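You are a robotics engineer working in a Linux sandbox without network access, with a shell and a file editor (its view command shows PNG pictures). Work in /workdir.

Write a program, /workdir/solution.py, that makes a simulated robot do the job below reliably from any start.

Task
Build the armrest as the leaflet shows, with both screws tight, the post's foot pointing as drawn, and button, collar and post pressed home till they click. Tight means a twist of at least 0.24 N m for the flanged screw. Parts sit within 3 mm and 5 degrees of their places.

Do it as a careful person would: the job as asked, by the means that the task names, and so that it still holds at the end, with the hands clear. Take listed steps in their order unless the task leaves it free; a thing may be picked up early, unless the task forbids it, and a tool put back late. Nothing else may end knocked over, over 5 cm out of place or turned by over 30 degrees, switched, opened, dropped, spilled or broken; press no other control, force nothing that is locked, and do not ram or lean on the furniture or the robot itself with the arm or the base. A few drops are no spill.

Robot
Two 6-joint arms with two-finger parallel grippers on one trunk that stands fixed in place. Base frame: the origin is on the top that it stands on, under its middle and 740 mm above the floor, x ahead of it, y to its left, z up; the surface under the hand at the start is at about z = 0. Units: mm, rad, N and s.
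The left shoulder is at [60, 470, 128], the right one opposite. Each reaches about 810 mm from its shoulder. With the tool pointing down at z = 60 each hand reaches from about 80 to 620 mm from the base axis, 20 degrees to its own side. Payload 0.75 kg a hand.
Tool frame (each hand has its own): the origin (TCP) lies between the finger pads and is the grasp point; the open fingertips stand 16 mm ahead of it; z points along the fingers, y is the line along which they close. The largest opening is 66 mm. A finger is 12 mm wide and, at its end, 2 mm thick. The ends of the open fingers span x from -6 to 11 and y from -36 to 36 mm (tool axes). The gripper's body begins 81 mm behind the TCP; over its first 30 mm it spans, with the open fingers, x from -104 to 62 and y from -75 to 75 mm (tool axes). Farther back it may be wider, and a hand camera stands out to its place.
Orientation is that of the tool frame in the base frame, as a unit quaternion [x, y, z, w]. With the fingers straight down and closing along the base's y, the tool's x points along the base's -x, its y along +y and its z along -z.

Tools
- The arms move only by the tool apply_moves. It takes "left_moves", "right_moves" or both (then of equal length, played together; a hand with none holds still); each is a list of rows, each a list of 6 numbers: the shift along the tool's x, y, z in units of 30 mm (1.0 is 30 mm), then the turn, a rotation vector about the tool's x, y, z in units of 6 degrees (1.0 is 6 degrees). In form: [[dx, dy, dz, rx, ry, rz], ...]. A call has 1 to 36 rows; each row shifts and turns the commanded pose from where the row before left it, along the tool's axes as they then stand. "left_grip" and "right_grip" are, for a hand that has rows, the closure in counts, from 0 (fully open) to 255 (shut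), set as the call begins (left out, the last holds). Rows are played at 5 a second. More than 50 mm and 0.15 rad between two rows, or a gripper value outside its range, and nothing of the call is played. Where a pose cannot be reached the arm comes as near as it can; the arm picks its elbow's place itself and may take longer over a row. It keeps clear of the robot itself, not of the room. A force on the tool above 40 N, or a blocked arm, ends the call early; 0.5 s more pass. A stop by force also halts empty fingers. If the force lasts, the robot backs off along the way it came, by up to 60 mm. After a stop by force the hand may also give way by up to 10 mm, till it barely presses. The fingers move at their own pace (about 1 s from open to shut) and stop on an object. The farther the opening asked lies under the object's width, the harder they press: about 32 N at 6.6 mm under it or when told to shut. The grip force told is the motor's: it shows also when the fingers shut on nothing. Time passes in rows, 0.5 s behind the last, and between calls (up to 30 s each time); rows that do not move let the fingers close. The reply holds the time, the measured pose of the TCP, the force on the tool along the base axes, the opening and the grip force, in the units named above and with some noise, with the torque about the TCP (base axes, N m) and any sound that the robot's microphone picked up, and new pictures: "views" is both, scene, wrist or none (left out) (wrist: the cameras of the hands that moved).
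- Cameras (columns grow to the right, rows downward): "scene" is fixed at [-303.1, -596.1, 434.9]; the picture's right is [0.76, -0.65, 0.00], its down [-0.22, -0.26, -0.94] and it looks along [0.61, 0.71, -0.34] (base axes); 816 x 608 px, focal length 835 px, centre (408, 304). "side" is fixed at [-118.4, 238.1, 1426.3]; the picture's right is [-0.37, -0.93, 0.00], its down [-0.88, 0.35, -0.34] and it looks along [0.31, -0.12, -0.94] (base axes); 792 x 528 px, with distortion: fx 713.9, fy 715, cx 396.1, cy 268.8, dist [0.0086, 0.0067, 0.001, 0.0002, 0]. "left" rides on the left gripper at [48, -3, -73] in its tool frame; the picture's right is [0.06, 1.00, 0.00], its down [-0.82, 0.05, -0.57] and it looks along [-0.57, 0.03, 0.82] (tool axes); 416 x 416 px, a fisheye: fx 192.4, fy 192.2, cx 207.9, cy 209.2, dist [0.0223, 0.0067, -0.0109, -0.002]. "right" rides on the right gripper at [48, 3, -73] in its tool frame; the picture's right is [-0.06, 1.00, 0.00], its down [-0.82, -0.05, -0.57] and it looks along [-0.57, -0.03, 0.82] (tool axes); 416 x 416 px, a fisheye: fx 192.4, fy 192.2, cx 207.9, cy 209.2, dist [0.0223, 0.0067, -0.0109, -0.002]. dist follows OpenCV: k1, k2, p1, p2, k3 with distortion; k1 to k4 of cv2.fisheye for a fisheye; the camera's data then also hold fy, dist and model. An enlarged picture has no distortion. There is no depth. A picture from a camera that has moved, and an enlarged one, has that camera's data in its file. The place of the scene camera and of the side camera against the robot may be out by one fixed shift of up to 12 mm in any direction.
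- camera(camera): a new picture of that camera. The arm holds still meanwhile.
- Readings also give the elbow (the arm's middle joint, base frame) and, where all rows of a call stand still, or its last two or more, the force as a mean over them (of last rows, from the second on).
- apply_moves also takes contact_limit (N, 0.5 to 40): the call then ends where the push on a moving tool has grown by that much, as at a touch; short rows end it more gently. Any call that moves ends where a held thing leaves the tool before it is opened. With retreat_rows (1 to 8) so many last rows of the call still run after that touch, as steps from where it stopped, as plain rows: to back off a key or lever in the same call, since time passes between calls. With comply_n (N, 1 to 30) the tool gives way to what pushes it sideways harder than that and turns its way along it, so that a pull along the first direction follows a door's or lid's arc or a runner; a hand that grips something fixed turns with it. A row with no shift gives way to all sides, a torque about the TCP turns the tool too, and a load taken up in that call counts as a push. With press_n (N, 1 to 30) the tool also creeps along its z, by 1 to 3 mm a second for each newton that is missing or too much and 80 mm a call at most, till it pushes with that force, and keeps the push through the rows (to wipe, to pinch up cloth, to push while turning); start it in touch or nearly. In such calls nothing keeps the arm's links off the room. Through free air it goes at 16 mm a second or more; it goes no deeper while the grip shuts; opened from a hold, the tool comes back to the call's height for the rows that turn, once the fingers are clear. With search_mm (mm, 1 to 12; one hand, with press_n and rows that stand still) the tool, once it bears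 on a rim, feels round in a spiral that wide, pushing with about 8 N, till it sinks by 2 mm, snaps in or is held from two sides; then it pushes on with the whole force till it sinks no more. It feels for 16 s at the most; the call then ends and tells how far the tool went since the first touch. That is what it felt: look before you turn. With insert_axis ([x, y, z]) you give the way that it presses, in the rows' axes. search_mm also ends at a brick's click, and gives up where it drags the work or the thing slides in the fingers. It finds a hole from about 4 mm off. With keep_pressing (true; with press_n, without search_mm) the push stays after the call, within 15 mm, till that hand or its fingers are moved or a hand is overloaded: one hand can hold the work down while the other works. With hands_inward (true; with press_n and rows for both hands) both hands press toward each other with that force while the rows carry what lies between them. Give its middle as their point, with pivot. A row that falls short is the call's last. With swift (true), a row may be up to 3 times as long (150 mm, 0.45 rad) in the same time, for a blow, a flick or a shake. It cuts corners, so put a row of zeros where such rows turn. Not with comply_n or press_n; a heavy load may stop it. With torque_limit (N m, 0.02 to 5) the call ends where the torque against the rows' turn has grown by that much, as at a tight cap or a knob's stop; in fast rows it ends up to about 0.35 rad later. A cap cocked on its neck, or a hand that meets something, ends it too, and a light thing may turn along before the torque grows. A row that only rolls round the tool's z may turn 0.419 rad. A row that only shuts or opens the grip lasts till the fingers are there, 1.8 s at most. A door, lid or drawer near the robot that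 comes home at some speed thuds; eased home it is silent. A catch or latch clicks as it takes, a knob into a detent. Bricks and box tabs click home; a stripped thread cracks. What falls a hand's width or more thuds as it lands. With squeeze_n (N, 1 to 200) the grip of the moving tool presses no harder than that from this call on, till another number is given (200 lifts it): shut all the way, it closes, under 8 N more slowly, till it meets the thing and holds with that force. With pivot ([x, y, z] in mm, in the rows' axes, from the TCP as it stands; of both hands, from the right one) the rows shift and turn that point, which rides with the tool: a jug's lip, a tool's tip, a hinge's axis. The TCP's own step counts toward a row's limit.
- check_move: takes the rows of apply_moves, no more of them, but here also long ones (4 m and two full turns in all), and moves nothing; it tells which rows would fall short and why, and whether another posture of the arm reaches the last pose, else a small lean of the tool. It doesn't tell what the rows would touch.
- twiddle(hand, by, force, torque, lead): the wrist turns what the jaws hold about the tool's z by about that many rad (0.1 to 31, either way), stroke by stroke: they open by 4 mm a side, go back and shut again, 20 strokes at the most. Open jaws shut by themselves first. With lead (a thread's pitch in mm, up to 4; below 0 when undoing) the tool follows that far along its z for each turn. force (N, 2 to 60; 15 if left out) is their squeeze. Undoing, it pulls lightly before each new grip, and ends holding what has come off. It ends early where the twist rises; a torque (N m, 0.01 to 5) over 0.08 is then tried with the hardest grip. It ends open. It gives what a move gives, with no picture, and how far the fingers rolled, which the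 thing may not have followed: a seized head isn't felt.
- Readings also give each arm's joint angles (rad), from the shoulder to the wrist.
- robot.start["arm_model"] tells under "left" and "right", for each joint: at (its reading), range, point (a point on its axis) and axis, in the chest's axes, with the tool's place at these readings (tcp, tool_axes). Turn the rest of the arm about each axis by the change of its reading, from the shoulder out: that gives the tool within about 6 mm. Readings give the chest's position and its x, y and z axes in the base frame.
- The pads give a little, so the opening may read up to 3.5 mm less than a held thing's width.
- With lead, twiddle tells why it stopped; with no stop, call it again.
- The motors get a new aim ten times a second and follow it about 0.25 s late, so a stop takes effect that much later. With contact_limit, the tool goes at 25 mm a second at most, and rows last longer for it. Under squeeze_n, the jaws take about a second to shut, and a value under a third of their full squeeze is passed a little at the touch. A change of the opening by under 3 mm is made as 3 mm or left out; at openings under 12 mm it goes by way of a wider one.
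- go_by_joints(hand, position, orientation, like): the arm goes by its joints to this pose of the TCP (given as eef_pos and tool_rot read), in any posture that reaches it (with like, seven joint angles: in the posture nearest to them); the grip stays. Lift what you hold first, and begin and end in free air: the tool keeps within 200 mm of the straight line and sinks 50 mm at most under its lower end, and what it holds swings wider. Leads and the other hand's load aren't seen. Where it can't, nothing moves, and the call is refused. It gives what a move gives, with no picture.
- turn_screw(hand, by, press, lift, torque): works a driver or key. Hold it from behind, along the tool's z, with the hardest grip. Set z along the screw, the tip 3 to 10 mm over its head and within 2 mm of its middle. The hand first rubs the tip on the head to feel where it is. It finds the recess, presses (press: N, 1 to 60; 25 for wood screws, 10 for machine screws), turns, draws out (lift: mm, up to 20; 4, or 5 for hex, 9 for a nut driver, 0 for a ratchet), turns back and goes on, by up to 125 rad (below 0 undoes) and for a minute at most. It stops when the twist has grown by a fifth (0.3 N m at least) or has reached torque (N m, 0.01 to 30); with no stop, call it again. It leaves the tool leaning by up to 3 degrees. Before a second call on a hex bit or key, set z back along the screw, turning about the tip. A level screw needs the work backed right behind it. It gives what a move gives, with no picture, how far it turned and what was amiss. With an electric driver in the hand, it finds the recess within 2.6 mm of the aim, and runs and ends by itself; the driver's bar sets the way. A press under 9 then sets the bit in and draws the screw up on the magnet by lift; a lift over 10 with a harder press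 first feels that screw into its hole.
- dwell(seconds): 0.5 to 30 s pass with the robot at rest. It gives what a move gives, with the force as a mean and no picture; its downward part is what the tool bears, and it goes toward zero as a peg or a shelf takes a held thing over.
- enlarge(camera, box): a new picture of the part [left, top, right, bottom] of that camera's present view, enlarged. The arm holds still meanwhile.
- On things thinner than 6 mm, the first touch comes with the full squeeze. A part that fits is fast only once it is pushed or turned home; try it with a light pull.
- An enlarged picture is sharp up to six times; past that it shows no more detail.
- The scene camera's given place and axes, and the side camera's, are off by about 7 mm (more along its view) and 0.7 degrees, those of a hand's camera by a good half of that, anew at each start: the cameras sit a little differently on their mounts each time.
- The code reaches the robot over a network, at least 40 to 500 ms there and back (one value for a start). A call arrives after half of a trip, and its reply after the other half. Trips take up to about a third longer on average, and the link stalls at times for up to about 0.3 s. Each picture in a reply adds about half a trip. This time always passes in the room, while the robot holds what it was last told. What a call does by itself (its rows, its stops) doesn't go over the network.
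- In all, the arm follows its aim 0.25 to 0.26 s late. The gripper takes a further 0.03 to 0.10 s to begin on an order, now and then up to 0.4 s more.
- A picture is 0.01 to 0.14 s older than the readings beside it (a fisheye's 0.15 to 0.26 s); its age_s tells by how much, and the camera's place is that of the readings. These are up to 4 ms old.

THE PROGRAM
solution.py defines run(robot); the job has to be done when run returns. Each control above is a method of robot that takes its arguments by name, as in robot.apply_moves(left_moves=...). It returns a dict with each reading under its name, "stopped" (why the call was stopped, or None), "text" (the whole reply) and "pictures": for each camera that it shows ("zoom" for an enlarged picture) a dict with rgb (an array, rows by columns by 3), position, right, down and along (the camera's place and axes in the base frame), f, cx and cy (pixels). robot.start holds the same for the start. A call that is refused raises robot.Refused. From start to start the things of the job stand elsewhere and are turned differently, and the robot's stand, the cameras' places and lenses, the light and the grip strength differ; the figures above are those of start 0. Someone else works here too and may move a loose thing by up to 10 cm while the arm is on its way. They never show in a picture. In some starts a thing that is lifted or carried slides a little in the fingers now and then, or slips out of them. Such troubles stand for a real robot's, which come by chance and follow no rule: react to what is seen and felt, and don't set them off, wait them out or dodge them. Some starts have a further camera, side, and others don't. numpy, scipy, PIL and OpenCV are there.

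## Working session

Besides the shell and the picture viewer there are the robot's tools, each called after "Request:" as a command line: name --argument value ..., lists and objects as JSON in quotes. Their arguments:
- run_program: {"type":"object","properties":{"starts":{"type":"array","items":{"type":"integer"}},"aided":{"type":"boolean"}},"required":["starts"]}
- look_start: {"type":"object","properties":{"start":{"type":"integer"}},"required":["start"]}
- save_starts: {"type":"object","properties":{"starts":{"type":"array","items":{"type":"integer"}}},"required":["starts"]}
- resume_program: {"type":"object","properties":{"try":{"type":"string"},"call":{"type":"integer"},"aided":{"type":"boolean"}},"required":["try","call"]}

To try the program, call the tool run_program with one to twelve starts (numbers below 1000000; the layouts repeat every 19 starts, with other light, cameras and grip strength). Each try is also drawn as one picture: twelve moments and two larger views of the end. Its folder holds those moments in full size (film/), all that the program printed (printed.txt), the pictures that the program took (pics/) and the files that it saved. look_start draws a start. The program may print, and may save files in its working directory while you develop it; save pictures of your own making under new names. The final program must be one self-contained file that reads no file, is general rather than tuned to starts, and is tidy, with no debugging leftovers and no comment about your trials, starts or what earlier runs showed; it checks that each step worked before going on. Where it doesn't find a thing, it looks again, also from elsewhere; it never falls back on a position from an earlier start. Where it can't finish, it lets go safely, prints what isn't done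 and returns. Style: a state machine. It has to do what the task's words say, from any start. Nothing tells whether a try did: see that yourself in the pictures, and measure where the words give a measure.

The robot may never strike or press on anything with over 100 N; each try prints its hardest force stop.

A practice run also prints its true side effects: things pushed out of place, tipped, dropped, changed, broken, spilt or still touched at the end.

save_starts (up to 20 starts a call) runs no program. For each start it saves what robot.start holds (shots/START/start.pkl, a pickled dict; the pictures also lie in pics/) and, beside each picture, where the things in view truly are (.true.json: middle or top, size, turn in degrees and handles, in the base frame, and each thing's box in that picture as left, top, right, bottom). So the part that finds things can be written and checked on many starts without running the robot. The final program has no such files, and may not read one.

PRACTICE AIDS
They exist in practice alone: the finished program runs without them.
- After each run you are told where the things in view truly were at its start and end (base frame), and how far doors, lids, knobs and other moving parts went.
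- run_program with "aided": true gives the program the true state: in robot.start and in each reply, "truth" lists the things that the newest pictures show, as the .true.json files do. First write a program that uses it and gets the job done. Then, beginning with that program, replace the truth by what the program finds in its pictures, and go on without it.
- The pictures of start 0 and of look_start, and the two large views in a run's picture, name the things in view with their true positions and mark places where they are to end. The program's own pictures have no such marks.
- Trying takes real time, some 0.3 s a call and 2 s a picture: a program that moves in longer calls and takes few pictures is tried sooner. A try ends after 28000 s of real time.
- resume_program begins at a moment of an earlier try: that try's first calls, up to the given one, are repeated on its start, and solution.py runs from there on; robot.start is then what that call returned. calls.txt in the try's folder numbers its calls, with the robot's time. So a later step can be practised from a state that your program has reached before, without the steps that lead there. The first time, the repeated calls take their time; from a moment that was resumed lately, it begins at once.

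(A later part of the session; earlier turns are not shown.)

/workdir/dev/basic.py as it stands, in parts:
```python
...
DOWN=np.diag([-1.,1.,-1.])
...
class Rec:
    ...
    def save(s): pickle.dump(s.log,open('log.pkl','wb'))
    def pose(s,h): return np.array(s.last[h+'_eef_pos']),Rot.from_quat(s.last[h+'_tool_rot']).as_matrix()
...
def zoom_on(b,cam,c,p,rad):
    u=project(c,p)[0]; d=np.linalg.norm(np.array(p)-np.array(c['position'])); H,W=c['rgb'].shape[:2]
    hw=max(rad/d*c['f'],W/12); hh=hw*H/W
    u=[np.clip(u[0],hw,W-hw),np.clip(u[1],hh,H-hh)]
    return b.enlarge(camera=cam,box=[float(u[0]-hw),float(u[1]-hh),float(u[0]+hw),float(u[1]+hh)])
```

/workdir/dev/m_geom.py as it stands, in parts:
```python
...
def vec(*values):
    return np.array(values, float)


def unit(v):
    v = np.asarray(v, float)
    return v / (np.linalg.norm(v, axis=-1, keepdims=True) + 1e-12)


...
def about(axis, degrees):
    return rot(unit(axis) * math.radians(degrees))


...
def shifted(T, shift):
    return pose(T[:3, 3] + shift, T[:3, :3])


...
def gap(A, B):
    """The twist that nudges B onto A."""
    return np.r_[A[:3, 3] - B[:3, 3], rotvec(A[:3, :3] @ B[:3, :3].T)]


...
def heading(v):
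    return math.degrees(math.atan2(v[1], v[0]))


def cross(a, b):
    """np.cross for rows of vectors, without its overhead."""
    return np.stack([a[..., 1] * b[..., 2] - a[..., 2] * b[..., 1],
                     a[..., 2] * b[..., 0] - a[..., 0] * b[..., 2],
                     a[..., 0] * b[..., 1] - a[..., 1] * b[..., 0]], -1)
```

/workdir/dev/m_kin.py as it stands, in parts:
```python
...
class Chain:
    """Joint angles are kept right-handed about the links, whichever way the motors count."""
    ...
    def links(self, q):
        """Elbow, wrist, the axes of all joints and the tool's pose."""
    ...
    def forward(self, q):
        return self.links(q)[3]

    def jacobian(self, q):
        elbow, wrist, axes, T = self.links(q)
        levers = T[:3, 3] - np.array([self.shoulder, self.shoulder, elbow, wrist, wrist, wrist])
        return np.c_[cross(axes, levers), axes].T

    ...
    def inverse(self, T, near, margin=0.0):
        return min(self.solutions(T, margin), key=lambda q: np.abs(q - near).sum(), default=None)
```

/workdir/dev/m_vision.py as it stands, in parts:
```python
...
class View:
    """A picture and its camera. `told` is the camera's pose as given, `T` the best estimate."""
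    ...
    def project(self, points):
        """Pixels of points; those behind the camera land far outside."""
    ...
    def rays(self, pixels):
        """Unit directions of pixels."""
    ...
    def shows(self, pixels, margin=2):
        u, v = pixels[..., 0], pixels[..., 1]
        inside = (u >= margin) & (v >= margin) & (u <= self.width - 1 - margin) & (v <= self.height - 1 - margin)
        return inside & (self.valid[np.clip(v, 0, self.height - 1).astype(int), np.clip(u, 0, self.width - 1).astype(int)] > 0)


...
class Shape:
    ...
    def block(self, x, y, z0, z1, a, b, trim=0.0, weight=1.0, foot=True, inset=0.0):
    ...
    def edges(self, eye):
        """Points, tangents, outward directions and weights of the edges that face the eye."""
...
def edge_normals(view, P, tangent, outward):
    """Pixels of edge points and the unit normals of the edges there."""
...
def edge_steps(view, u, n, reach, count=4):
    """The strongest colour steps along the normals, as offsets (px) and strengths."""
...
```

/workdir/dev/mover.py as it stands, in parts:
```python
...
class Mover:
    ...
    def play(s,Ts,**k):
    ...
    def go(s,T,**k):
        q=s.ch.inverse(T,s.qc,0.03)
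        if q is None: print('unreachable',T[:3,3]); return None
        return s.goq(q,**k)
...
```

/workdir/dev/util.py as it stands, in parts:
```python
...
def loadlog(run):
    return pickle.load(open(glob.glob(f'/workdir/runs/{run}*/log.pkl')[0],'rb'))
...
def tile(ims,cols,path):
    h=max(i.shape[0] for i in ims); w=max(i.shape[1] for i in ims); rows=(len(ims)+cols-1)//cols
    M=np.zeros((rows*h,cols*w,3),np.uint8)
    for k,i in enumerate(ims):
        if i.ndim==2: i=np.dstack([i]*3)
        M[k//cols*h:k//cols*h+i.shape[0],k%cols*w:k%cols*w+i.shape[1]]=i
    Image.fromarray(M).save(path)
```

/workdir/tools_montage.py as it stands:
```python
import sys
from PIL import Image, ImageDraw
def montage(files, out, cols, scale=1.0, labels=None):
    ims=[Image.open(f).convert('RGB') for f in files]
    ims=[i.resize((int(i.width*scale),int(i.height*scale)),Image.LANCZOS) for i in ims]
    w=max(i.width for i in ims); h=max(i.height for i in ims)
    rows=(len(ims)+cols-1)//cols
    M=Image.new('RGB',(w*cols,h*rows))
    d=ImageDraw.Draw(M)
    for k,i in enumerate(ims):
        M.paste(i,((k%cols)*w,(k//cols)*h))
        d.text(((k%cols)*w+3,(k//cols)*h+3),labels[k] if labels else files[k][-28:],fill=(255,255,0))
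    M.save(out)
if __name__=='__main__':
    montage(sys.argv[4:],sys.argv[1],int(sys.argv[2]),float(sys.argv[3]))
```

```bash
cd /workdir; cat > tmp/t3.py <<'E'
import sys; sys.path.insert(0,'/workdir/dev')
from util import *
from m_kin import *
np.set_printoptions(linewidth=200,suppress=True,precision=2)
O=pickle.load(open('tmp/kin.pkl','rb'))
def grav(ch,q):
    elbow,wrist,axes,T=ch.links(q)
    pts=[(ch.shoulder+elbow)/2,(elbow+wrist)/2,wrist+0.45*(T[:3,3]-wrist)-15*T[:3,0]]; m=[0.8,0.8,0.9]
    org=[ch.shoulder,ch.shoulder,elbow,wrist,wrist,wrist]; first=[0,0,1,2,2,2]
    return np.array([sum(np.cross(pts[k]-org[j],[0,0,-9.81*m[k]])@axes[j] for k in range(first[j],3)) for j in range(6)])/1000
def feats(o,kinds):
    ch,q=o['ch'],o['q']; J=ch.jacobian(q); R=o['read'][:3,:3]; tau=grav(ch,q); out=[]
    if 'off' in kinds: out.append(J)
    if 'tool' in kinds: out.append(np.block([[R,0*R],[0*R,R]]))
    if 'base' in kinds: out.append(np.r_[np.eye(3),np.zeros((3,3))])
    if 'grav' in kinds: out.append((J*tau)[:,1:5])
    if 'lash' in kinds: out.append((J*np.tanh(tau/0.03))[:,3:])
    if 'dir' in kinds: out.append(J*np.clip((o['qc']-q)/0.004,-1,1))
    if 'scale' in kinds: out.append(J*q)
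    return np.hstack(out)
W=np.array([1,1,1,200,200,200.])
for run in ('005_start14','005_start9'):
  for h in ('left','right'):
    S=[o for o in O if o['run']==run and o['h']==h and o['share']>0.7]
    Y=np.array([gap(o['true'],o['read']) for o in S]); print(run,h,len(S),'raw std',Y.std(0)*[1,1,1,57,57,57],'mean',Y.mean(0)*[1,1,1,57,57,57])
    for kinds in (['off','tool'],['off','tool','base'],['off','tool','grav'],['off','tool','lash'],['off','tool','dir'],['off','tool','grav','dir'],['off','tool','grav','lash','base'],['off','tool','grav','lash','dir','base','scale']):
        A=np.vstack([feats(o,kinds)*W[:,None] for o in S]); y=(Y*W).ravel()
        sc=np.linalg.norm(A,axis=0)+1e-9; x=np.linalg.solve((A/sc).T@(A/sc)+1e-5*np.eye(len(sc)),(A/sc).T@y)/sc
        r=(y-A@x).reshape(-1,6)/W
        print('  ',kinds,r.std(0)*[1,1,1,57,57,57])
        if kinds==['off','tool','grav','dir']: print('      off',np.degrees(x[:6]),'tool',x[6:9],np.degrees(x[9:12]),'grav',np.degrees(x[12:16]),'dir',np.degrees(x[16:]))
E
python3 tmp/t3.py
```

```text
005_start14 left 34 raw std [1.87 0.98 0.72 0.38 0.4  0.18] mean [-4.38  1.31 -0.34 -1.13  0.48  0.09]
   ['off', 'tool'] [1.52 1.03 0.68 0.28 0.42 0.15]
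   ['off', 'tool', 'base'] [1.34 0.8  0.53 0.23 0.41 0.1 ]
   ['off', 'tool', 'grav'] [1.54 0.97 0.58 0.29 0.39 0.17]
   ['off', 'tool', 'lash'] [1.51 1.04 0.69 0.28 0.41 0.14]
   ['off', 'tool', 'dir'] [1.47 0.97 0.67 0.28 0.41 0.16]
   ['off', 'tool', 'grav', 'dir'] [1.5  0.95 0.57 0.28 0.39 0.18]
      off [ 0.16 -0.84  1.58 -0.81 -1.44 -3.42] tool [ 4.52  0.41 -2.25] [0.18 0.31 3.54] grav [ 0.06 -0.13 -0.46 -0.46] dir [-0.09  0.    0.    0.06  0.04 -0.06]
   ['off', 'tool', 'grav', 'lash', 'base'] [1.37 0.85 0.53 0.23 0.36 0.11]
   ['off', 'tool', 'grav', 'lash', 'dir', 'base', 'scale'] [1.28 0.83 0.47 0.24 0.33 0.12]
005_start14 right 34 raw std [2.9  2.8  1.02 0.5  0.78 0.41] mean [ 4.57 -3.26 -2.27 -1.15  1.54 -3.02]
   ['off', 'tool'] [1.93 0.94 0.59 0.28 0.56 0.1 ]
   ['off', 'tool', 'base'] [1.63 0.69 0.59 0.25 0.54 0.09]
   ['off', 'tool', 'grav'] [1.91 0.96 0.52 0.28 0.55 0.11]
   ['off', 'tool', 'lash'] [1.92 0.95 0.59 0.28 0.56 0.1 ]
   ['off', 'tool', 'dir'] [1.86 0.96 0.58 0.28 0.57 0.1 ]
   ['off', 'tool', 'grav', 'dir'] [1.85 0.98 0.54 0.28 0.56 0.1 ]
      off [-0.77  0.07 -1.44  0.61  2.24 -0.83] tool [-5.99  1.47  6.39] [0.25 0.2  3.12] grav [-0.04  0.25  0.11  0.07] dir [-0.06  0.01 -0.01  0.06  0.   -0.09]
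   ['off', 'tool', 'grav', 'lash', 'base'] [1.6  0.69 0.52 0.25 0.53 0.08]
   ['off', 'tool', 'grav', 'lash', 'dir', 'base', 'scale'] [1.54 0.69 0.58 0.25 0.52 0.1 ]
005_start9 left 34 raw std [1.62 1.74 2.02 0.43 0.98 0.43] mean [-6.92 -1.03  5.93 -3.77  1.6   4.92]
   ['off', 'tool'] [0.86 1.21 1.06 0.15 0.15 0.1 ]
   ['off', 'tool', 'base'] [0.42 0.44 0.73 0.16 0.12 0.08]
   ['off', 'tool', 'grav'] [0.86 1.08 0.81 0.18 0.16 0.08]
   ['off', 'tool', 'lash'] [0.8  1.19 1.06 0.15 0.15 0.06]
   ['off', 'tool', 'dir'] [0.73 1.03 0.95 0.14 0.2  0.09]
   ['off', 'tool', 'grav', 'dir'] [0.74 0.95 0.75 0.17 0.2  0.08]
      off [ 0.95 -1.88  1.7  -3.6  -2.16 -2.41] tool [ 3.74 -0.06 -4.05] [-0.29  0.03 -1.31] grav [ 0.08 -0.03  0.59 -0.92] dir [-0.03  0.02 -0.06  0.19 -0.06  0.01]
   ['off', 'tool', 'grav', 'lash', 'base'] [0.4  0.46 0.72 0.14 0.12 0.07]
   ['off', 'tool', 'grav', 'lash', 'dir', 'base', 'scale'] [0.43 0.47 0.64 0.13 0.12 0.07]
005_start9 right 27 raw std [2.91 4.25 1.98 0.46 0.57 0.14] mean [-8.7  -1.5   7.69  0.31 -0.57 -0.66]
   ['off', 'tool'] [1.76 1.18 1.69 0.46 0.49 0.13]
   ['off', 'tool', 'base'] [1.69 1.12 1.65 0.45 0.5  0.13]
   ['off', 'tool', 'grav'] [1.76 1.18 1.67 0.44 0.49 0.11]
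   ['off', 'tool', 'lash'] [1.72 1.21 1.69 0.45 0.5  0.1 ]
   ['off', 'tool', 'dir'] [1.73 1.19 1.64 0.45 0.48 0.14]
   ['off', 'tool', 'grav', 'dir'] [1.73 1.17 1.65 0.44 0.48 0.12]
      off [ 0.36 -0.64  0.82 -0.09 -0.51  5.74] tool [ 6.97  1.03 -5.74] [ 0.42 -0.26 -4.75] grav [ 0.01 -0.12  0.99  0.72] dir [ 0.05  0.06  0.01  0.04 -0.02 -0.09]
   ['off', 'tool', 'grav', 'lash', 'base'] [1.69 1.12 1.66 0.44 0.5  0.1 ]
   ['off', 'tool', 'grav', 'lash', 'dir', 'base', 'scale'] [1.68 1.12 1.62 0.43 0.48 0.12]
```

```bash
cd /workdir; cat >> tmp/t3.py <<'E'
print()
for run,h in (('005_start14','right'),('005_start9','right')):
    S=[o for o in O if o['run']==run and o['h']==h and o['share']>0.7]
    Y=np.array([gap(o['true'],o['read']) for o in S]); kinds=['off','tool','base']
    A=np.vstack([feats(o,kinds)*W[:,None] for o in S]); y=(Y*W).ravel()
    sc=np.linalg.norm(A,axis=0)+1e-9; x=np.linalg.solve((A/sc).T@(A/sc)+1e-3*np.eye(len(sc)),(A/sc).T@y)/sc
    r=(y-A@x).reshape(-1,6)/W
    for o,e in sorted(zip(S,r),key=lambda a:grav(a[0]['ch'],a[0]['q'])[4]):
        print('%.2f'%o['share'],np.degrees(np.linalg.solve(o['ch'].jacobian(o['q']),e)),grav(o['ch'],o['q'])[3:5],(o['qc']-o['q'])*1000)
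E
python3 tmp/t3.py | tail -62
```

```text
0.85 [-0.06  0.08 -0.13  0.08  0.1  -0.06] [0.14 0.02] [  1.95  15.67 -11.05  10.     1.97  -1.26]
0.92 [-0.31 -0.   -0.2   0.46  0.14 -0.57] [0.38 0.05] [ -1.87 -15.43   5.41  -2.04  -6.31   5.83]
0.87 [-0.15  0.11 -0.2   0.2   0.18 -0.32] [0.38 0.05] [-1.87 -8.62  6.08 -1.32 -7.81  5.45]
0.85 [-0.27  0.55 -0.98  0.33  0.69 -0.13] [0.13 0.07] [  1.49  18.11 -17.39   9.     9.87   6.3 ]
0.86 [-0.16  0.46 -0.63  0.15  0.55 -0.19] [0.1  0.08] [ 3.67 -9.76 -0.72  2.    1.07  4.28]
0.84 [-0.17  0.31 -0.41  0.16  0.37 -0.23] [0.1  0.09] [ 3.67 -5.06  5.3   2.   -3.65  4.28]
0.91 [-0.2   0.18 -0.28  0.23  0.19 -0.31] [0.06 0.1 ] [ -0.48 -26.15   8.1   -2.    -6.36  10.79]
0.84 [ 0.23 -0.55  0.86 -0.14 -0.87  0.28] [-0.07  0.1 ] [ -1.62 -12.96   2.2   -2.    -3.64   3.03]
0.82 [ 0.53 -2.    3.27 -0.77 -2.64  0.4 ] [0.1  0.11] [ 0.76 11.97  3.74  5.   -4.12  5.54]
0.85 [-0.13  0.11 -0.2   0.15  0.11 -0.15] [0.2  0.11] [  3.8  -18.33   7.32   1.71  -5.77   8.44]
0.86 [ 0.01  0.39 -0.49  0.01  0.43  0.03] [0.05 0.11] [ -1.57  -3.92 -10.08  -2.     1.59   8.13]
0.85 [-0.14  0.28 -0.42  0.11  0.35 -0.14] [0.08 0.12] [ -0.04  21.03 -17.98   2.     7.54   0.21]
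0.83 [-0.03  0.14 -0.11  0.    0.17 -0.13] [0.08 0.12] [ 1.61 19.16  1.96 -3.    1.47  6.97]
0.87 [-0.02  0.35 -0.38  0.03  0.33 -0.02] [0.05 0.12] [ 0.43  0.2   4.14 -2.   -4.75  6.13]
0.85 [-0.11  0.4  -0.65  0.09  0.54 -0.12] [0.08 0.12] [-0.04 18.33  1.88  2.   -0.62  0.21]
0.85 [ 0.34 -0.37  0.68 -0.27 -0.7   0.53] [0.12 0.13] [ -2.8  -11.48   2.88  -0.99  -3.43  -2.81]
0.84 [-0.03  0.36 -0.42  0.06  0.29 -0.02] [0.12 0.13] [-0.8  -6.56  2.63 -1.37 -4.04  1.19]
0.84 [-0.18  0.77 -1.7   0.27  1.11 -0.06] [0.   0.13] [  0.43  -6.27  14.33   5.   -10.47  -1.13]
0.88 [-0.21 -0.31  0.4   0.26 -0.36 -0.29] [0.39 0.13] [ -0.52 -18.69   6.09  -5.63  -5.33   7.11]
0.86 [-0.17  0.32 -0.6   0.22  0.47 -0.17] [0.01 0.14] [ -0.75  20.59 -23.74   5.     6.73   4.21]
0.84 [-0.06  0.16 -0.25  0.05  0.17 -0.1 ] [0.02 0.14] [  0.86  18.   -14.8    7.     3.39   2.56]
0.85 [-0.22  0.3  -0.58  0.27  0.53 -0.29] [-0.01  0.14] [ 2.81 15.92 -8.57  3.   -1.76 -1.46]
0.83 [-0.11  0.72 -1.55  0.14  0.97  0.01] [0.   0.14] [  0.43  16.89 -17.27   5.     5.97  -1.13]
0.88 [-0.1   0.32 -0.62  0.1   0.44  0.03] [-0.09  0.17] [  0.19  20.15 -22.4    4.74   7.42  -0.84]
0.87 [-0.02  0.05 -0.12  0.01  0.13  0.08] [0.14 0.17] [-0.29 -1.19 -1.9   4.61 -5.79 -2.32]
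0.82 [ 1.34 -1.67  2.75 -1.67 -2.4   1.25] [0.01 0.18] [  0.25 -21.1  -10.14   7.88  -4.82  -0.18]
0.82 [ 1.24 -1.26  2.1  -1.59 -1.96  1.27] [0.01 0.2 ] [ -0.75 -20.14   8.75   8.28  -8.47  -3.79]
0.87 [-0.16  0.03 -0.09  0.2   0.11 -0.25] [0.06 0.24] [ -1.57   7.18 -12.3    2.71   2.25  -2.87]
0.81 [-0.07  0.24 -0.45  0.25  0.4  -0.11] [0.11 0.25] [ -1.94 -14.84  -1.05   2.78  -4.66  -4.57]
0.89 [-0.18  0.05 -0.07  0.18  0.21 -0.21] [-0.33  0.33] [ -0.14 -16.93  10.43   7.01 -10.69  -4.52]
0.89 [-0.21  0.09 -0.09  0.23  0.29 -0.24] [-0.33  0.33] [ -0.14 -21.41   5.66   5.36  -8.19  -2.04]
0.85 [ 0.04  0.23 -0.24 -0.02  0.24  0.11] [0.15 0.34] [ -2.39 -16.9    4.76  -6.67  -3.11   0.32]
0.84 [-0.25  0.39 -0.5   0.37  0.6  -0.4 ] [-0.06  0.41] [  2.01 -11.64   5.03  -1.84 -10.56  13.35]
0.92 [-0.1   0.03 -0.01  0.28 -0.01 -0.18] [0.04 0.55] [  2.91  19.68 -13.13   5.15  -0.89  -6.65]
0.88 [-0.14  0.47 -1.43  0.16  1.   -0.2 ] [0.13 0.04] [ -2.19  -3.99  10.42   5.   -10.84  -0.68]
0.87 [-0.02  0.28 -0.46  0.    0.34 -0.09] [0.13 0.04] [ -2.19   4.77   8.72   5.   -11.9   -0.68]
0.82 [ 0.02  0.19 -0.23 -0.04  0.11  0.04] [0.12 0.06] [  1.52  16.67 -16.96   0.     0.88   5.27]
0.88 [-0.02  0.16 -0.29  0.02  0.27 -0.08] [0.14 0.06] [-2.56  5.52  2.06  2.14 -5.1   6.57]
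0.86 [-0.07  0.1  -0.42  0.08  0.48 -0.17] [0.14 0.06] [ -2.56   1.09  23.78   2.16 -16.38   5.3 ]
0.81 [ 0.08  0.1  -0.21  0.05  0.21 -0.16] [0.53 0.08] [  1.39 -25.34   1.47  -3.89   0.47   1.52]
0.82 [ 0.09  0.64 -1.16 -0.06  0.7   0.16] [0.1  0.09] [-3.3   6.39  0.75  9.   -2.55 -7.67]
0.79 [-0.02  0.33 -0.71 -0.02  0.55  0.01] [0.07 0.1 ] [ -5.48 -23.92  10.39   5.    -6.88  -2.48]
0.76 [-0.05  0.24 -0.56  0.21  0.46 -0.34] [0.4 0.1] [-0.45  7.46  1.45  2.22 -8.88  5.73]
0.83 [ 0.06  0.12 -0.07 -0.07 -0.    0.07] [0.07 0.1 ] [ -5.48 -32.13  19.3    5.    -1.58  -2.48]
0.78 [-0.17  0.77 -1.7   0.21  1.25 -0.16] [0.09 0.1 ] [-2.13 10.31 -1.56  3.   -2.16  2.14]
0.78 [-0.11  0.57 -0.91  0.11  0.64 -0.09] [0.09 0.1 ] [ -0.13  16.78 -18.37   3.     8.18   2.14]
0.74 [ 1.49 -2.5   4.45 -1.66 -3.71  1.52] [0.04 0.11] [ -1.22 -24.73   6.18   3.    -0.86  -6.99]
0.77 [-0.1   0.63 -1.03  0.11  0.87 -0.05] [-0.02  0.12] [  5.02 -27.23  18.06   2.    -9.24   0.58]
0.81 [-0.11  0.37 -0.55  0.12  0.39 -0.1 ] [0.06 0.12] [-1.29  1.61  9.71  5.   -6.72 -4.61]
0.84 [ 0.02  0.64 -1.1  -0.09  0.84 -0.03] [-0.05  0.12] [ -0.67  12.46 -10.37   3.     1.51  -4.04]
0.72 [ 0.4  -1.16  1.72 -0.44 -1.53  0.83] [0.04 0.12] [  3.2  -14.91  15.46   2.    -2.96  -2.24]
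0.75 [-0.36 -2.34  4.93  0.62 -4.33 -0.07] [0.06 0.13] [  0.59  14.06 -10.62   2.     5.15   1.08]
0.78 [ 0.02  0.52 -0.7   0.01  0.56  0.11] [-0.05  0.13] [ -0.26  15.55 -13.51   5.     8.55  -6.05]
0.85 [-0.04  0.07 -0.68  0.02  0.63 -0.13] [0.09 0.2 ] [-3.83  4.74 -7.95 -2.04  2.43  5.21]
0.87 [ 0.    0.17 -0.34  0.    0.28 -0.05] [0.08 0.2 ] [-3.83 13.31 -9.91 -2.06  1.81  4.92]
0.75 [-0.19  0.56 -1.08 -0.24  1.26  0.24] [-0.33  0.22] [ -1.67 -12.54   1.17   5.51  -2.64  -5.95]
0.79 [-0.09 -0.26  0.61  0.12 -0.41 -0.17] [0.08 0.36] [0.93 1.14 1.53 2.6  0.44 3.39]
0.80 [-0.18  0.25 -0.52  0.12  0.57 -0.17] [-0.22  0.36] [ -5.55 -12.84   6.72   5.06  -4.46  -5.37]
0.80 [-0.25  0.28 -0.38  0.25  0.45 -0.34] [-0.22  0.36] [ -5.55 -19.86   2.93   5.66   0.8   -6.31]
0.86 [-0.02  0.39 -0.66 -0.03  0.45 -0.09] [-0.08  0.37] [ -1.43  38.55 -61.27   6.96  23.73   2.5 ]
0.73 [-0.09  0.19 -0.31  0.05  0.37 -0.11] [-0.19  0.43] [ -2.07 -10.08  -8.54   6.62   4.89  -2.37]
```

```bash
cd /workdir
cat > solution.py <<'E'
import sys; sys.path.insert(0,'/workdir/dev')
from mover import *
from basic import zoom_on
np.set_printoptions(linewidth=200,suppress=True,precision=1)
def run(robot):
    t0=time.time()
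    b=Rec(robot); M={h:Mover(b,h) for h in ('left','right')}
    M['left'].go(pose((340,380,250),about(EZ,-20)@DOWN))
    m=M['right']; c=b.camera(camera='scene')['pictures']['scene']
    hd=heading(c['along'])
    for yaw,g in ((hd,0),(hd,255),(hd-90,255),(hd-90,0),(hd-45,128)):
        m.go(pose((215,-120,70),about(EZ,yaw)@DOWN),right_grip=g); b.apply_moves(right_moves=[[0]*6]*2)
        zoom_on(b,'scene',c,m.T()[:3,3]+[0,0,20],60); zoom_on(b,'scene',c,m.T()[:3,3]+[0,0,90],170)
    m.go(pose((215,-120,170),about(EZ,hd-45)@DOWN))
    print('real',time.time()-t0,'sim',b.last['time_s']); t0=time.time()
    for g in (0,40,80,120,160,200,230,255):
        r=b.apply_moves(right_moves=[[0]*6]*3,right_grip=g); print(g,r['right_gripper_width'],r['right_gripper_force'])
        b.camera(camera='right'); b.enlarge(camera='right',box=[128,120,288,280])
    print('real',time.time()-t0,'sim',b.last['time_s']); t0=time.time()
    # single joint staircase
    m.go(pose((395,-100,110),about(EZ,30)@DOWN))
    for j,st in enumerate((1.5,6,6,3,4,4)):
        out=[]
        for sg in [1]*7+[-1]*10:
            q=m.qc.copy(); q[j]+=sg*st*1e-3; m.play([m.ch.forward(q)]); qm=m.ch.inverse(m.T(),m.qc)
            out.append((m.qc[j]-m.q()[j])*1e3)
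        print(j,np.array(out))
    print('real',time.time()-t0,'sim',b.last['time_s']); t0=time.time()
    b.save()
E
```

```text
(no output)
```

Request:
run_program --starts '[5]'

```text
start 5: the program ran to its end; ended at 152 s after 150 calls; force stops 0; side effects: none; picture: runs/006_start5/film.png
truly, at the start (base frame, mm): backing plate middle [385.0, 190.0, 24.0], turned 0.0 degrees; arm sleeve middle [369.0, 276.0, 50.0], turned -173.0 degrees; button spring middle [256.0, 92.0, 13.0], turned 65.0 degrees; flanged screw middle [179.0, -163.0, 9.0], turned -77.0 degrees; flanged screw middle [274.0, -255.0, 9.0], turned 138.0 degrees; height button middle [286.0, 44.0, 11.0], turned -114.0 degrees; guide collar middle [530.0, -139.0, 9.0], turned 66.0 degrees; arm post middle [530.0, -230.0, 22.0], turned 90.0 degrees; arm pad middle [395.0, -15.0, 31.0], turned -90.0 degrees; cross screwdriver middle [334.0, -333.0, 15.0], turned -12.0 degrees; leaflet middle [666.0, 50.0, 133.0], turned -86.0 degrees
truly, at the end (base frame, mm): backing plate middle [385.0, 190.0, 24.0], turned 0.0 degrees; arm sleeve middle [369.0, 276.0, 50.0], turned -173.0 degrees; button spring middle [256.0, 92.0, 13.0], turned 65.0 degrees; flanged screw middle [236.0, -175.0, 6.0], turned -102.0 degrees; flanged screw middle [274.0, -255.0, 9.0], turned 138.0 degrees; height button middle [286.0, 44.0, 11.0], turned -114.0 degrees; guide collar middle [530.0, -139.0, 9.0], turned 66.0 degrees; arm post middle [530.0, -230.0, 22.0], turned 90.0 degrees; arm pad middle [395.0, -15.0, 31.0], turned -90.0 degrees; cross screwdriver middle [334.0, -333.0, 15.0], turned -12.0 degrees; leaflet middle [666.0, 50.0, 133.0], turned -86.0 degrees; insulating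 tape middle [685.0, 465.0, 10.0], turned -90.0 degrees
real 38.30021095275879 sim 26.7
0 66.1 0.0
40 56.0 0.1
80 45.1 0.0
120 35.0 0.0
160 24.8 0.1
200 14.0 0.2
230 5.9 0.0
255 0.0 26.2
real 34.312867879867554 sim 45.8
0 [-1.5  0.   1.5  3.   4.5  3.   4.5  3.   1.5  0.  -0.5 -2.  -1.5 -3.  -0.5 -1.  -2.5]
1 [  6.1  12.1  13.1   8.1   7.1  12.1   9.1   3.1  -2.9  -8.9 -14.9 -20.9 -26.9 -32.9 -35.9 -28.9 -34.9]
2 [ 1.7  7.7 11.7  7.7  7.7  6.7  5.7 -0.3  0.7 -3.3  1.7  0.7  1.7  2.7 -2.3  0.7 -3.3]
3 [ -2.  -3.  -0.  -2.   1.   1.   2.  -1.  -4.  -7.  -3.  -4.  -7. -10.  -6.  -9.  -6.]
4 [ -0.2   3.8   7.8   2.8   4.8   5.8  -1.2  -5.2  -9.2  -9.2 -13.2  -8.2  -7.2  -9.2 -12.2  -5.2  -4.2]
5 [ 4.4  3.4  5.4  4.4  8.4  5.4  4.4  0.4 -3.6 -2.6 -2.6 -3.6 -5.6 -6.6 -6.6 -5.6 -5.6]
real 113.0772922039032 sim 151.4
```

```bash
cd /workdir; Z=($(ls runs/006_start5/pics/*_zoom.png)); python3 tools_montage.py tmp/m1.png 3 0.7 ${Z[0]} ${Z[2]} ${Z[4]} ${Z[1]} ${Z[5]} runs/006_start5/film/01*;  python3 tools_montage.py tmp/m2.png 4 1 ${Z[10]} ${Z[13]} ${Z[15]} ${Z[17]}
```

```text
(no output)
```

View /workdir/tmp/m1.png

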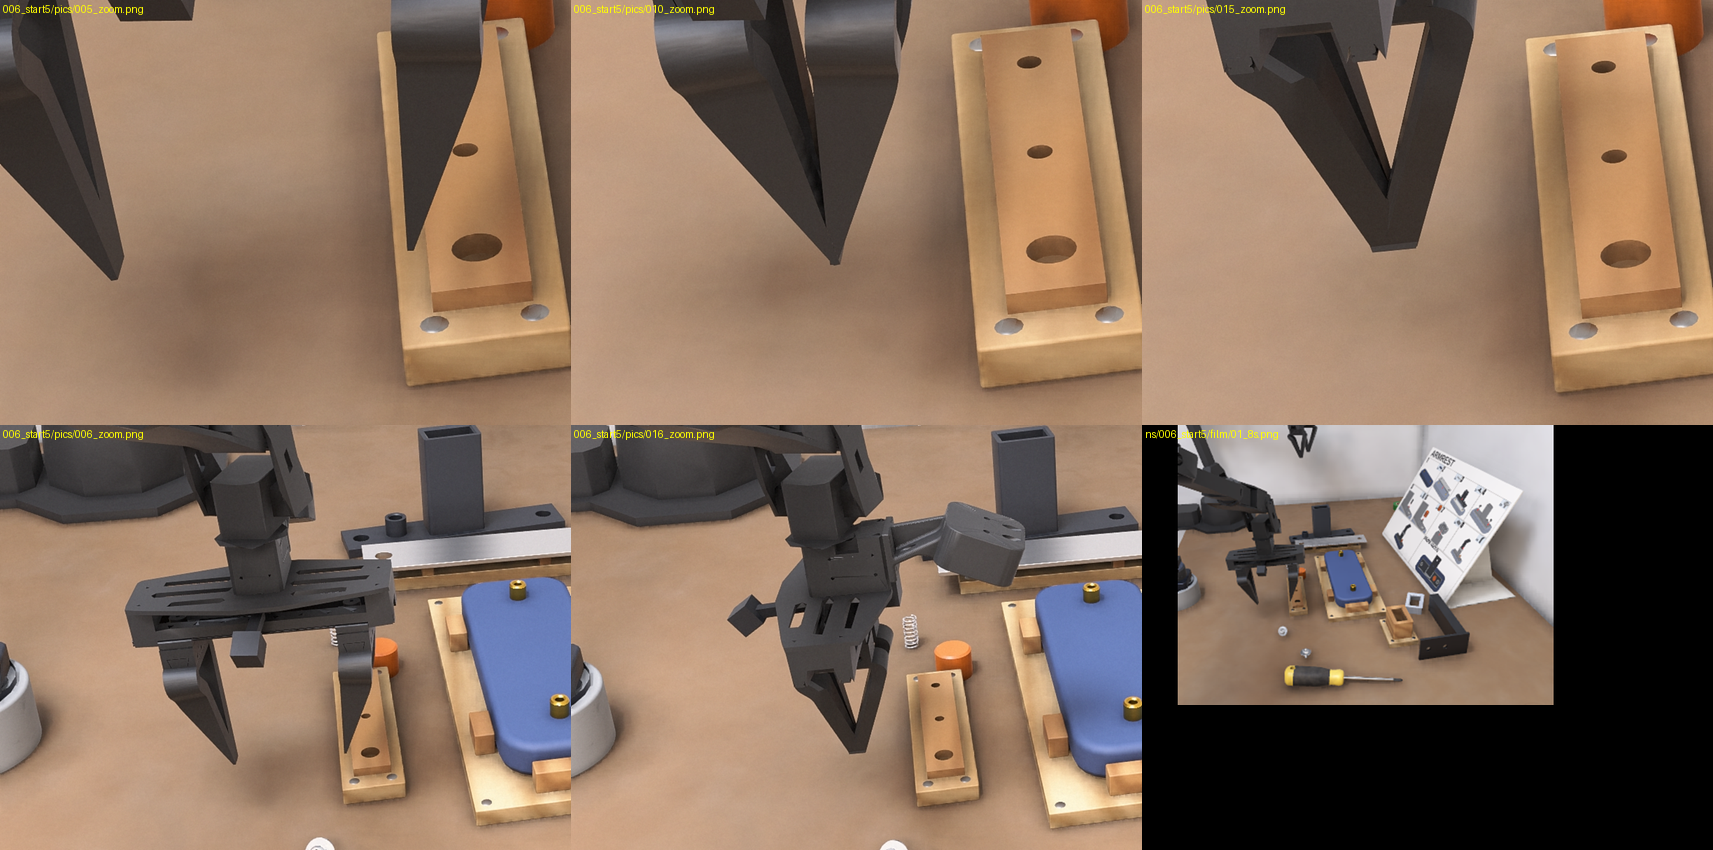

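View /workdir/tmp/m2.png

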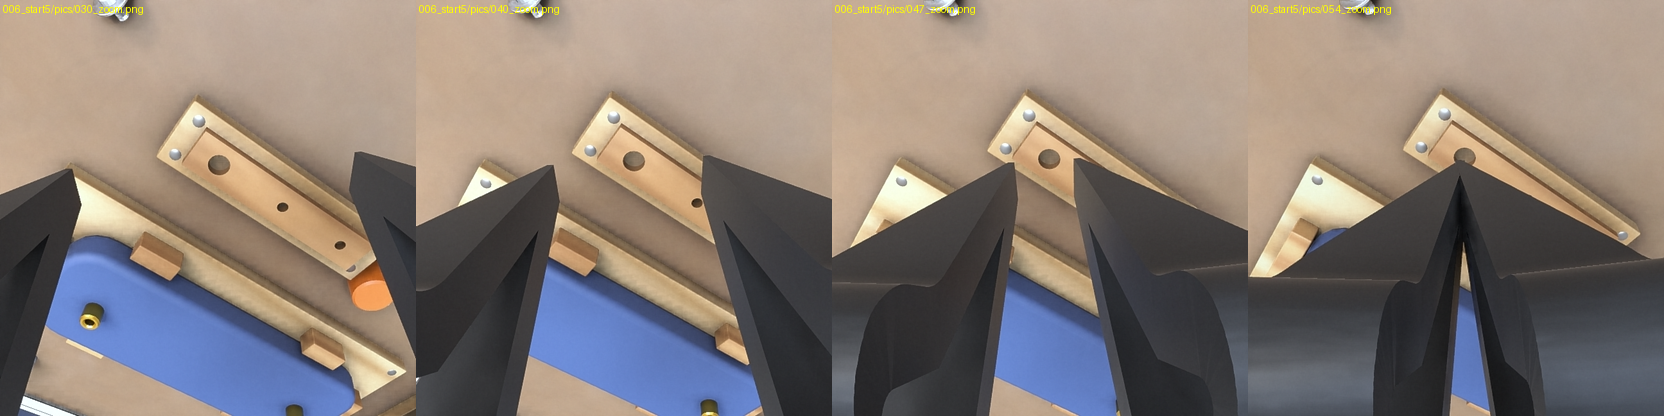

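```bash
cd /workdir
cat > tmp/t4.py <<'E'
import sys; sys.path.insert(0,'/workdir/dev')
from util import *
np.set_printoptions(linewidth=200,suppress=True,precision=2)
L=loadlog('006'); Z=[];Fv=[]
for n,k,r in L:
    if n=='apply_moves': last=r
    if n in('enlarge','camera') and k['camera']=='right':
        v=View(list(r['pictures'].values())[0]); T=pose(last['right_eef_pos'],Rotation.from_quat(last['right_tool_rot']).as_matrix()); v.T=inv(T)@v.T
        (Z if n=='enlarge' else Fv).append((v,last['right_gripper_width']))
def tri(obs,s):
    A=np.zeros((3,3));b=np.zeros(3)
    for (v,w),u in obs:
        o=v.T[:3,3]-vec(0,s*w/2,0); d=v.rays(vec(*u)); M=np.eye(3)-np.outer(d,d); A+=M; b+=M@o
    return np.linalg.solve(A,b)
print(Z[0][0].T)
print('L near',tri([(Z[0],(72,170)),(Z[5],(182,163))],-1),'L far',tri([(Z[0],(81,204)),(Z[5],(185,200))],-1))
print('R near',tri([(Z[0],(355,153)),(Z[5],(242,159))],1),'R far',tri([(Z[0],(350,189)),(Z[5],(242,196))],1))
ims=[cv2.resize(np.clip(Fv[i][0].rgb*1.6,0,255).astype(np.uint8),None,fx=2,fy=2,interpolation=cv2.INTER_CUBIC)[300:] for i in (0,3)]
for im in ims:
    for x in range(0,832,100): im[::4,x]=(255,0,0)
    for y in range(0,532,100): im[y,::4]=(255,0,0)
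tile(ims,2,'tmp/m1.png'); pickle.dump((Z,Fv),open('tmp/fing.pkl','wb'))
E
python3 tmp/t4.py
```

```text
[[ -0.06  -0.82  -0.58  46.8 ]
 [  1.    -0.05  -0.03   2.85]
 [ -0.    -0.58   0.82 -73.28]
 [  0.     0.     0.     1.  ]]
L near [ 1.98  1.63 19.67] L far [-8.    1.42 20.18]
R near [ 1.69  1.67 20.92] R far [-7.63  1.49 20.11]
```

View /workdir/tmp/m1.png

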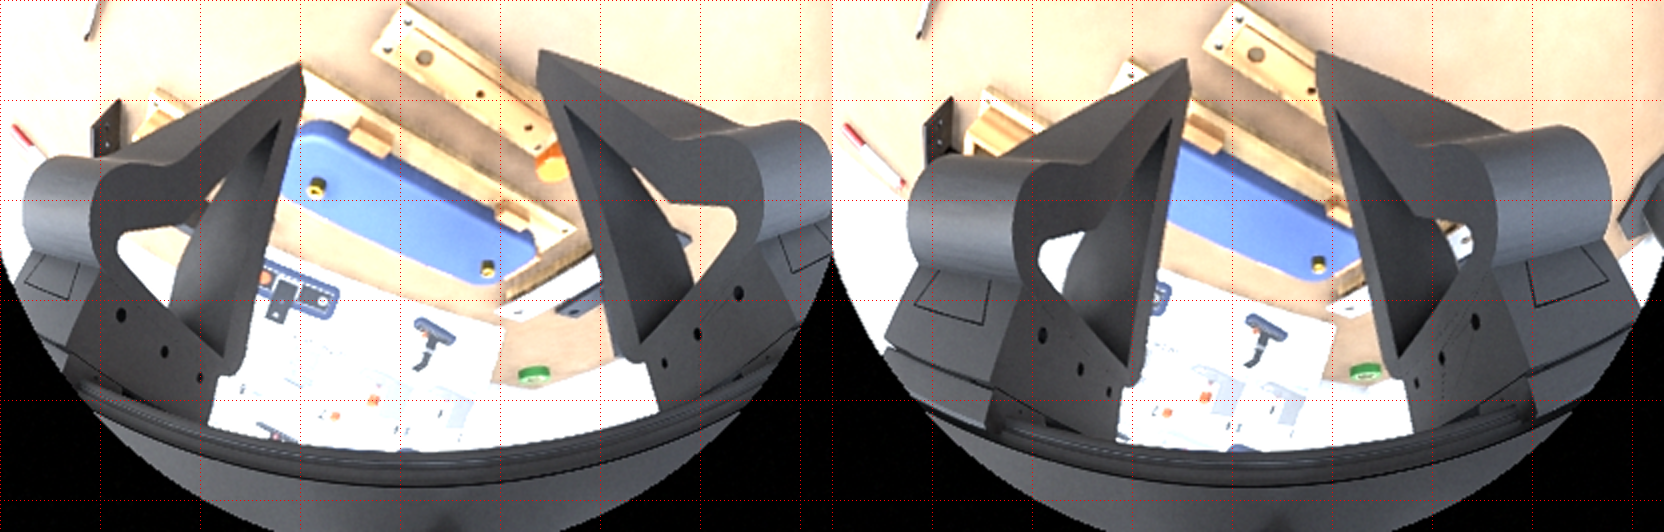

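```bash
cd /workdir; cat > tmp/t5.py <<'E'
import sys; sys.path.insert(0,'/workdir/dev')
from util import *
np.set_printoptions(linewidth=200,suppress=True,precision=2)
Z,Fv=pickle.load(open('tmp/fing.pkl','rb'))
for v,w in Z+Fv: v.T=shifted(v.T,vec(3,-1.55,-4.2))
def tri(obs,s):
    A=np.zeros((3,3));b=np.zeros(3)
    for (v,w),u in obs:
        o=v.T[:3,3]-vec(0,s*w/2,0); d=v.rays(vec(*u)); M=np.eye(3)-np.outer(d,d); A+=M; b+=M@o
    return np.linalg.solve(A,b)*[1,s,1]
f=lambda x,y:(x/2-.25,(y+300)/2-.25)
for nm,a,b in (('far base',(243,370),(305,383)),('n',(220,378),(288,390)),('body',(208,428),(285,440)),('knee start',(135,158),(170,158)),('knee top',(60,156),(120,152)),('knee out',(23,205),(75,212)),('k2',(33,255),(87,268)),('k3',(177,166),(258,163))):
    print(nm,tri([(Fv[0],f(*a)),(Fv[3],f(*b))],-1))
for u in ((85,380),(420,452),(800,335)): d=Fv[0][0].rays(vec(*f(*u))); print('bar',math.degrees(math.atan2(-d[0],d[2])))
def lines(x):
    cam=x[:3]; hw,t,c0,c1,d0,d1,y0=x[3:]
    A=vec(hw,y0+t,16); C=vec(c0,c1,-20); B=vec(-hw,y0,16); Dd=vec(d0,d1,-30); A0=vec(hw,y0,16)
    out=[]
    for p,q,n,lo in ((A,C,24,0.04),(B,Dd,24,0.04),(A0,B,8,0.15),(A0,A,2,0.3)):
        s=np.linspace(lo,1-lo,n)[:,None]; out.append(np.c_[p+s*(q-p),np.tile(unit(q-p),(n,1))])
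    o=np.vstack(out); return o[:,:3]-0*cam,o[:,3:]
x=np.array([0,0,0,5,1.3,15,17,-24,1,0.])
def proj(x,v,w,s):
    P,t=lines(x); m=vec(1,s,1); P=P*m+vec(0,s*w/2,0)-x[:3]; return P,t*m
for reach in (25,25,15,10,6,4,3,2,2):
    H=np.eye(10)*1e-2; H[9,9]=1e3; g=np.zeros(10); rs=[]
    for v,w in Z[:7]:
        for s in (1,-1):
            P,t=proj(x,v,w,s); u,n=edge_normals(v,P,t,t*0+1); off,st=edge_steps(v,u,n,reach); ok=v.shows(u,3)
            st=st*(st>12); b=np.argmax(st*np.exp(-.5*(off/reach)**2),1)[:,None]; r=np.take_along_axis(off,b,1)[:,0]; ww=ok*(np.take_along_axis(st,b,1)[:,0]>0)*np.clip(1-(r/reach)**2,0,1)**2; r=np.where(ww>0,r,0)
            J=np.array([((v.project(proj(x+1e-3*e,v,w,s)[0])-u)*n).sum(1)/1e-3 for e in np.eye(10)]).T
            H+=(J.T*ww)@J; g+=(J.T*ww)@r; rs+=list(np.abs(r[ww>0]))
    x+=np.linalg.solve(H,g); print(reach,x,np.median(rs),len(rs))
ims=[]
for v,w in (Z[0],Z[3],Z[6]):
    im=v.rgb.copy()
    for s in (1,-1):
        for u in v.project(proj(x,v,w,s)[0]): cv2.circle(im,(int(round(u[0])),int(round(u[1]))),1,(0,255,0),-1)
    ims.append(im)
tile(ims,3,'tmp/m1.png')
E
python3 tmp/t5.py
```

```text
far base [-35.6   10.23 -53.52]
n [-26.71  10.48 -58.32]
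body [-21.61   7.62 -69.94]
knee start [-14.21  59.72  -0.82]
knee top [ 23.38  23.7  -44.71]
knee out [ 20.79  28.5  -54.02]
k2 [ 13.95  28.57 -58.5 ]
k3 [ 14.29   6.78 -36.6 ]
bar 84.17458708441664
bar 84.20802022576218
bar 82.39344177779051
25 [ -0.47   0.16  -0.56   4.61   1.85  10.69  21.35 -26.09   4.91   0.02] 3.9056772887706757 739
25 [  0.1    0.09  -0.82   5.06   1.82  11.69  18.83 -23.95   5.57   0.07] 1.107501171529293 728
15 [  0.05   0.09  -0.72   5.05   1.8   11.65  19.04 -23.09   5.29   0.06] 0.68645179271698 736
10 [  0.03   0.1   -0.61   5.08   1.73  11.68  19.04 -22.01   4.87   0.04] 0.6092853546142578 729
6 [ -0.     0.1   -0.54   5.1    1.68  11.82  18.76 -21.55   4.69   0.03] 0.4611373841762543 718
4 [ -0.04   0.1   -0.47   5.11   1.62  11.92  18.53 -21.61   4.69   0.02] 0.4147705137729645 716
3 [ -0.08   0.09  -0.38   5.13   1.59  12.01  18.33 -21.66   4.7    0.01] 0.388713002204895 715
2 [ -0.14   0.07  -0.29   5.14   1.55  12.13  18.04 -21.68   4.7    0.  ] 0.35530419647693634 694
2 [ -0.18   0.06  -0.24   5.14   1.54  12.14  17.97 -21.7    4.7   -0.  ] 0.33471325039863586 687
```

View /workdir/tmp/m1.png

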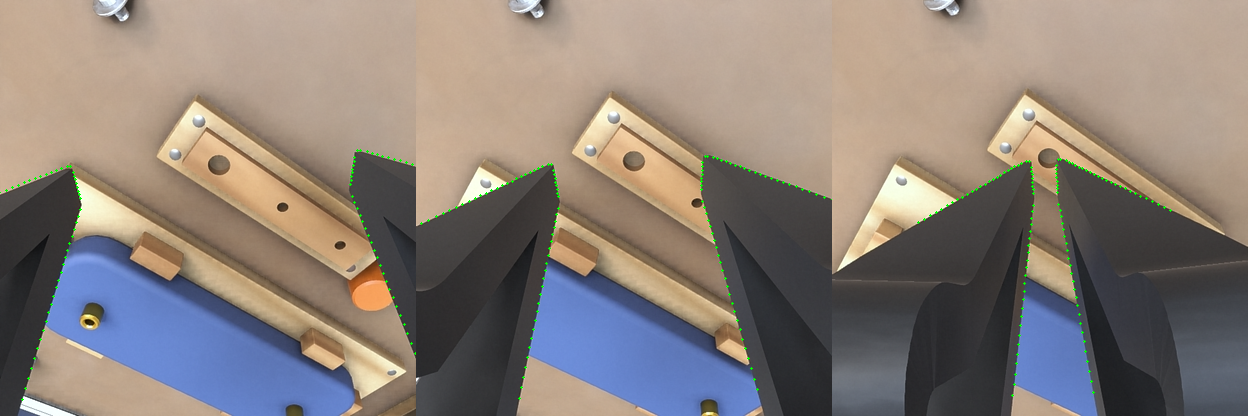

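```bash
cd /workdir
cat > tmp/t6.py <<'E'
import sys; sys.path.insert(0,'/workdir/dev')
from util import *
from m_kin import *
np.set_printoptions(linewidth=200,suppress=True,precision=2)
exec(open('tmp/t3.py').read().split("def feats")[0].split("O=pickle")[1].split("\n",1)[1])
for run in ('005_start14','005_start9'):
    L=loadlog(run)
    for h in ('left','right'):
        ch=Chain(L[0][2]['arm_model'][h],vec(0,0,128)); C=[]
        for i,(n,k,r) in enumerate(L):
            if n=='cmd' and k['h']==h: C.append((r,L[i-1][2]))
        X=[]
        for (a,_),(b,rd) in zip(C,C[1:]):
            tau=ch.jacobian(b['q']).T@np.r_[np.array(rd[h+'_force']),np.array(rd[h+'_wrist_torque'])*1000]/1000
            X.append((b['q']-a['q'],b['qc']-b['q'],grav(ch,b['q']),tau))
        dq,w,g,tau=[np.array(x) for x in zip(*X)]
        print(run,h)
        for j in range(6):
            m=np.abs(dq[:,j])>0.012; s=np.sign(dq[m,j]); A=np.c_[s*0+1,s]; x=np.linalg.lstsq(A,w[m,j]*1e3,rcond=None)[0]
            B=np.c_[w[:,j]*0+1,w[:,j]]; k=np.linalg.lstsq(B,tau[:,j],rcond=None)[0]
            print('  ',j,m.sum(),'bias,delta',x,'res',(w[m,j]*1e3-A@x).std().round(1),' tau=',k,'res',(tau[:,j]-B@k).std().round(3))
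E
python3 tmp/t6.py
```

```text
005_start14 left
   0 27 bias,delta [2.41 1.92] res 2.0  tau= [ 0.05 11.52] res 0.321
   1 24 bias,delta [-6.68 19.35] res 5.6  tau= [-0.04  3.96] res 0.686
   2 31 bias,delta [-2.    9.53] res 5.5  tau= [  -0.14 -151.16] res 0.977
   3 24 bias,delta [-4.83  3.51] res 3.8  tau= [0.02 0.91] res 0.097
   4 35 bias,delta [-1.71  6.56] res 4.8  tau= [ 0.01 46.71] res 1.23
   5 27 bias,delta [3.04 5.05] res 4.0  tau= [ 0.01 -2.44] res 0.024
005_start14 right
   0 26 bias,delta [1.46 1.1 ] res 4.4  tau= [  0.08 -13.25] res 0.387
   1 24 bias,delta [ 0.66 18.99] res 4.0  tau= [ 0.18 17.59] res 0.792
   2 35 bias,delta [-4.77 12.83] res 4.3  tau= [  -0.64 -164.35] res 0.629
   3 27 bias,delta [1.56 2.45] res 5.4  tau= [ 0.03 -3.36] res 0.14
   4 34 bias,delta [-1.14  6.51] res 3.3  tau= [  0.17 159.52] res 0.901
   5 29 bias,delta [3.46 4.25] res 6.0  tau= [ 0.01 -0.99] res 0.025
005_start9 left
   0 27 bias,delta [-0.07  2.68] res 4.2  tau= [ -0.02 -12.88] res 0.26
   1 23 bias,delta [-2.7  16.54] res 5.7  tau= [0.07 2.99] res 0.568
   2 30 bias,delta [-4.04  9.15] res 10.2  tau= [ -0.32 -88.87] res 1.323
   3 24 bias,delta [-0.02  2.39] res 3.8  tau= [ 0.04 -8.73] res 0.118
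   4 34 bias,delta [-1.19  6.88] res 6.5  tau= [ 0.05 57.  ] res 0.969
   5 27 bias,delta [-1.52  4.68] res 5.1  tau= [-0.   -2.33] res 0.021
005_start9 right
   0 24 bias,delta [-0.55  2.41] res 4.0  tau= [ -0.03 -17.47] res 0.403
   1 26 bias,delta [-4.06 18.88] res 9.6  tau= [ 0.36 30.13] res 0.748
   2 35 bias,delta [-2.3  10.96] res 14.7  tau= [  0.02 -68.69] res 1.705
   3 26 bias,delta [3.42 5.73] res 5.1  tau= [ 0.   -3.11] res 0.151
   4 34 bias,delta [0.21 5.44] res 7.2  tau= [ 0.19 59.1 ] res 1.489
   5 27 bias,delta [0.06 4.66] res 4.4  tau= [ 0.   -1.31] res 0.023
```

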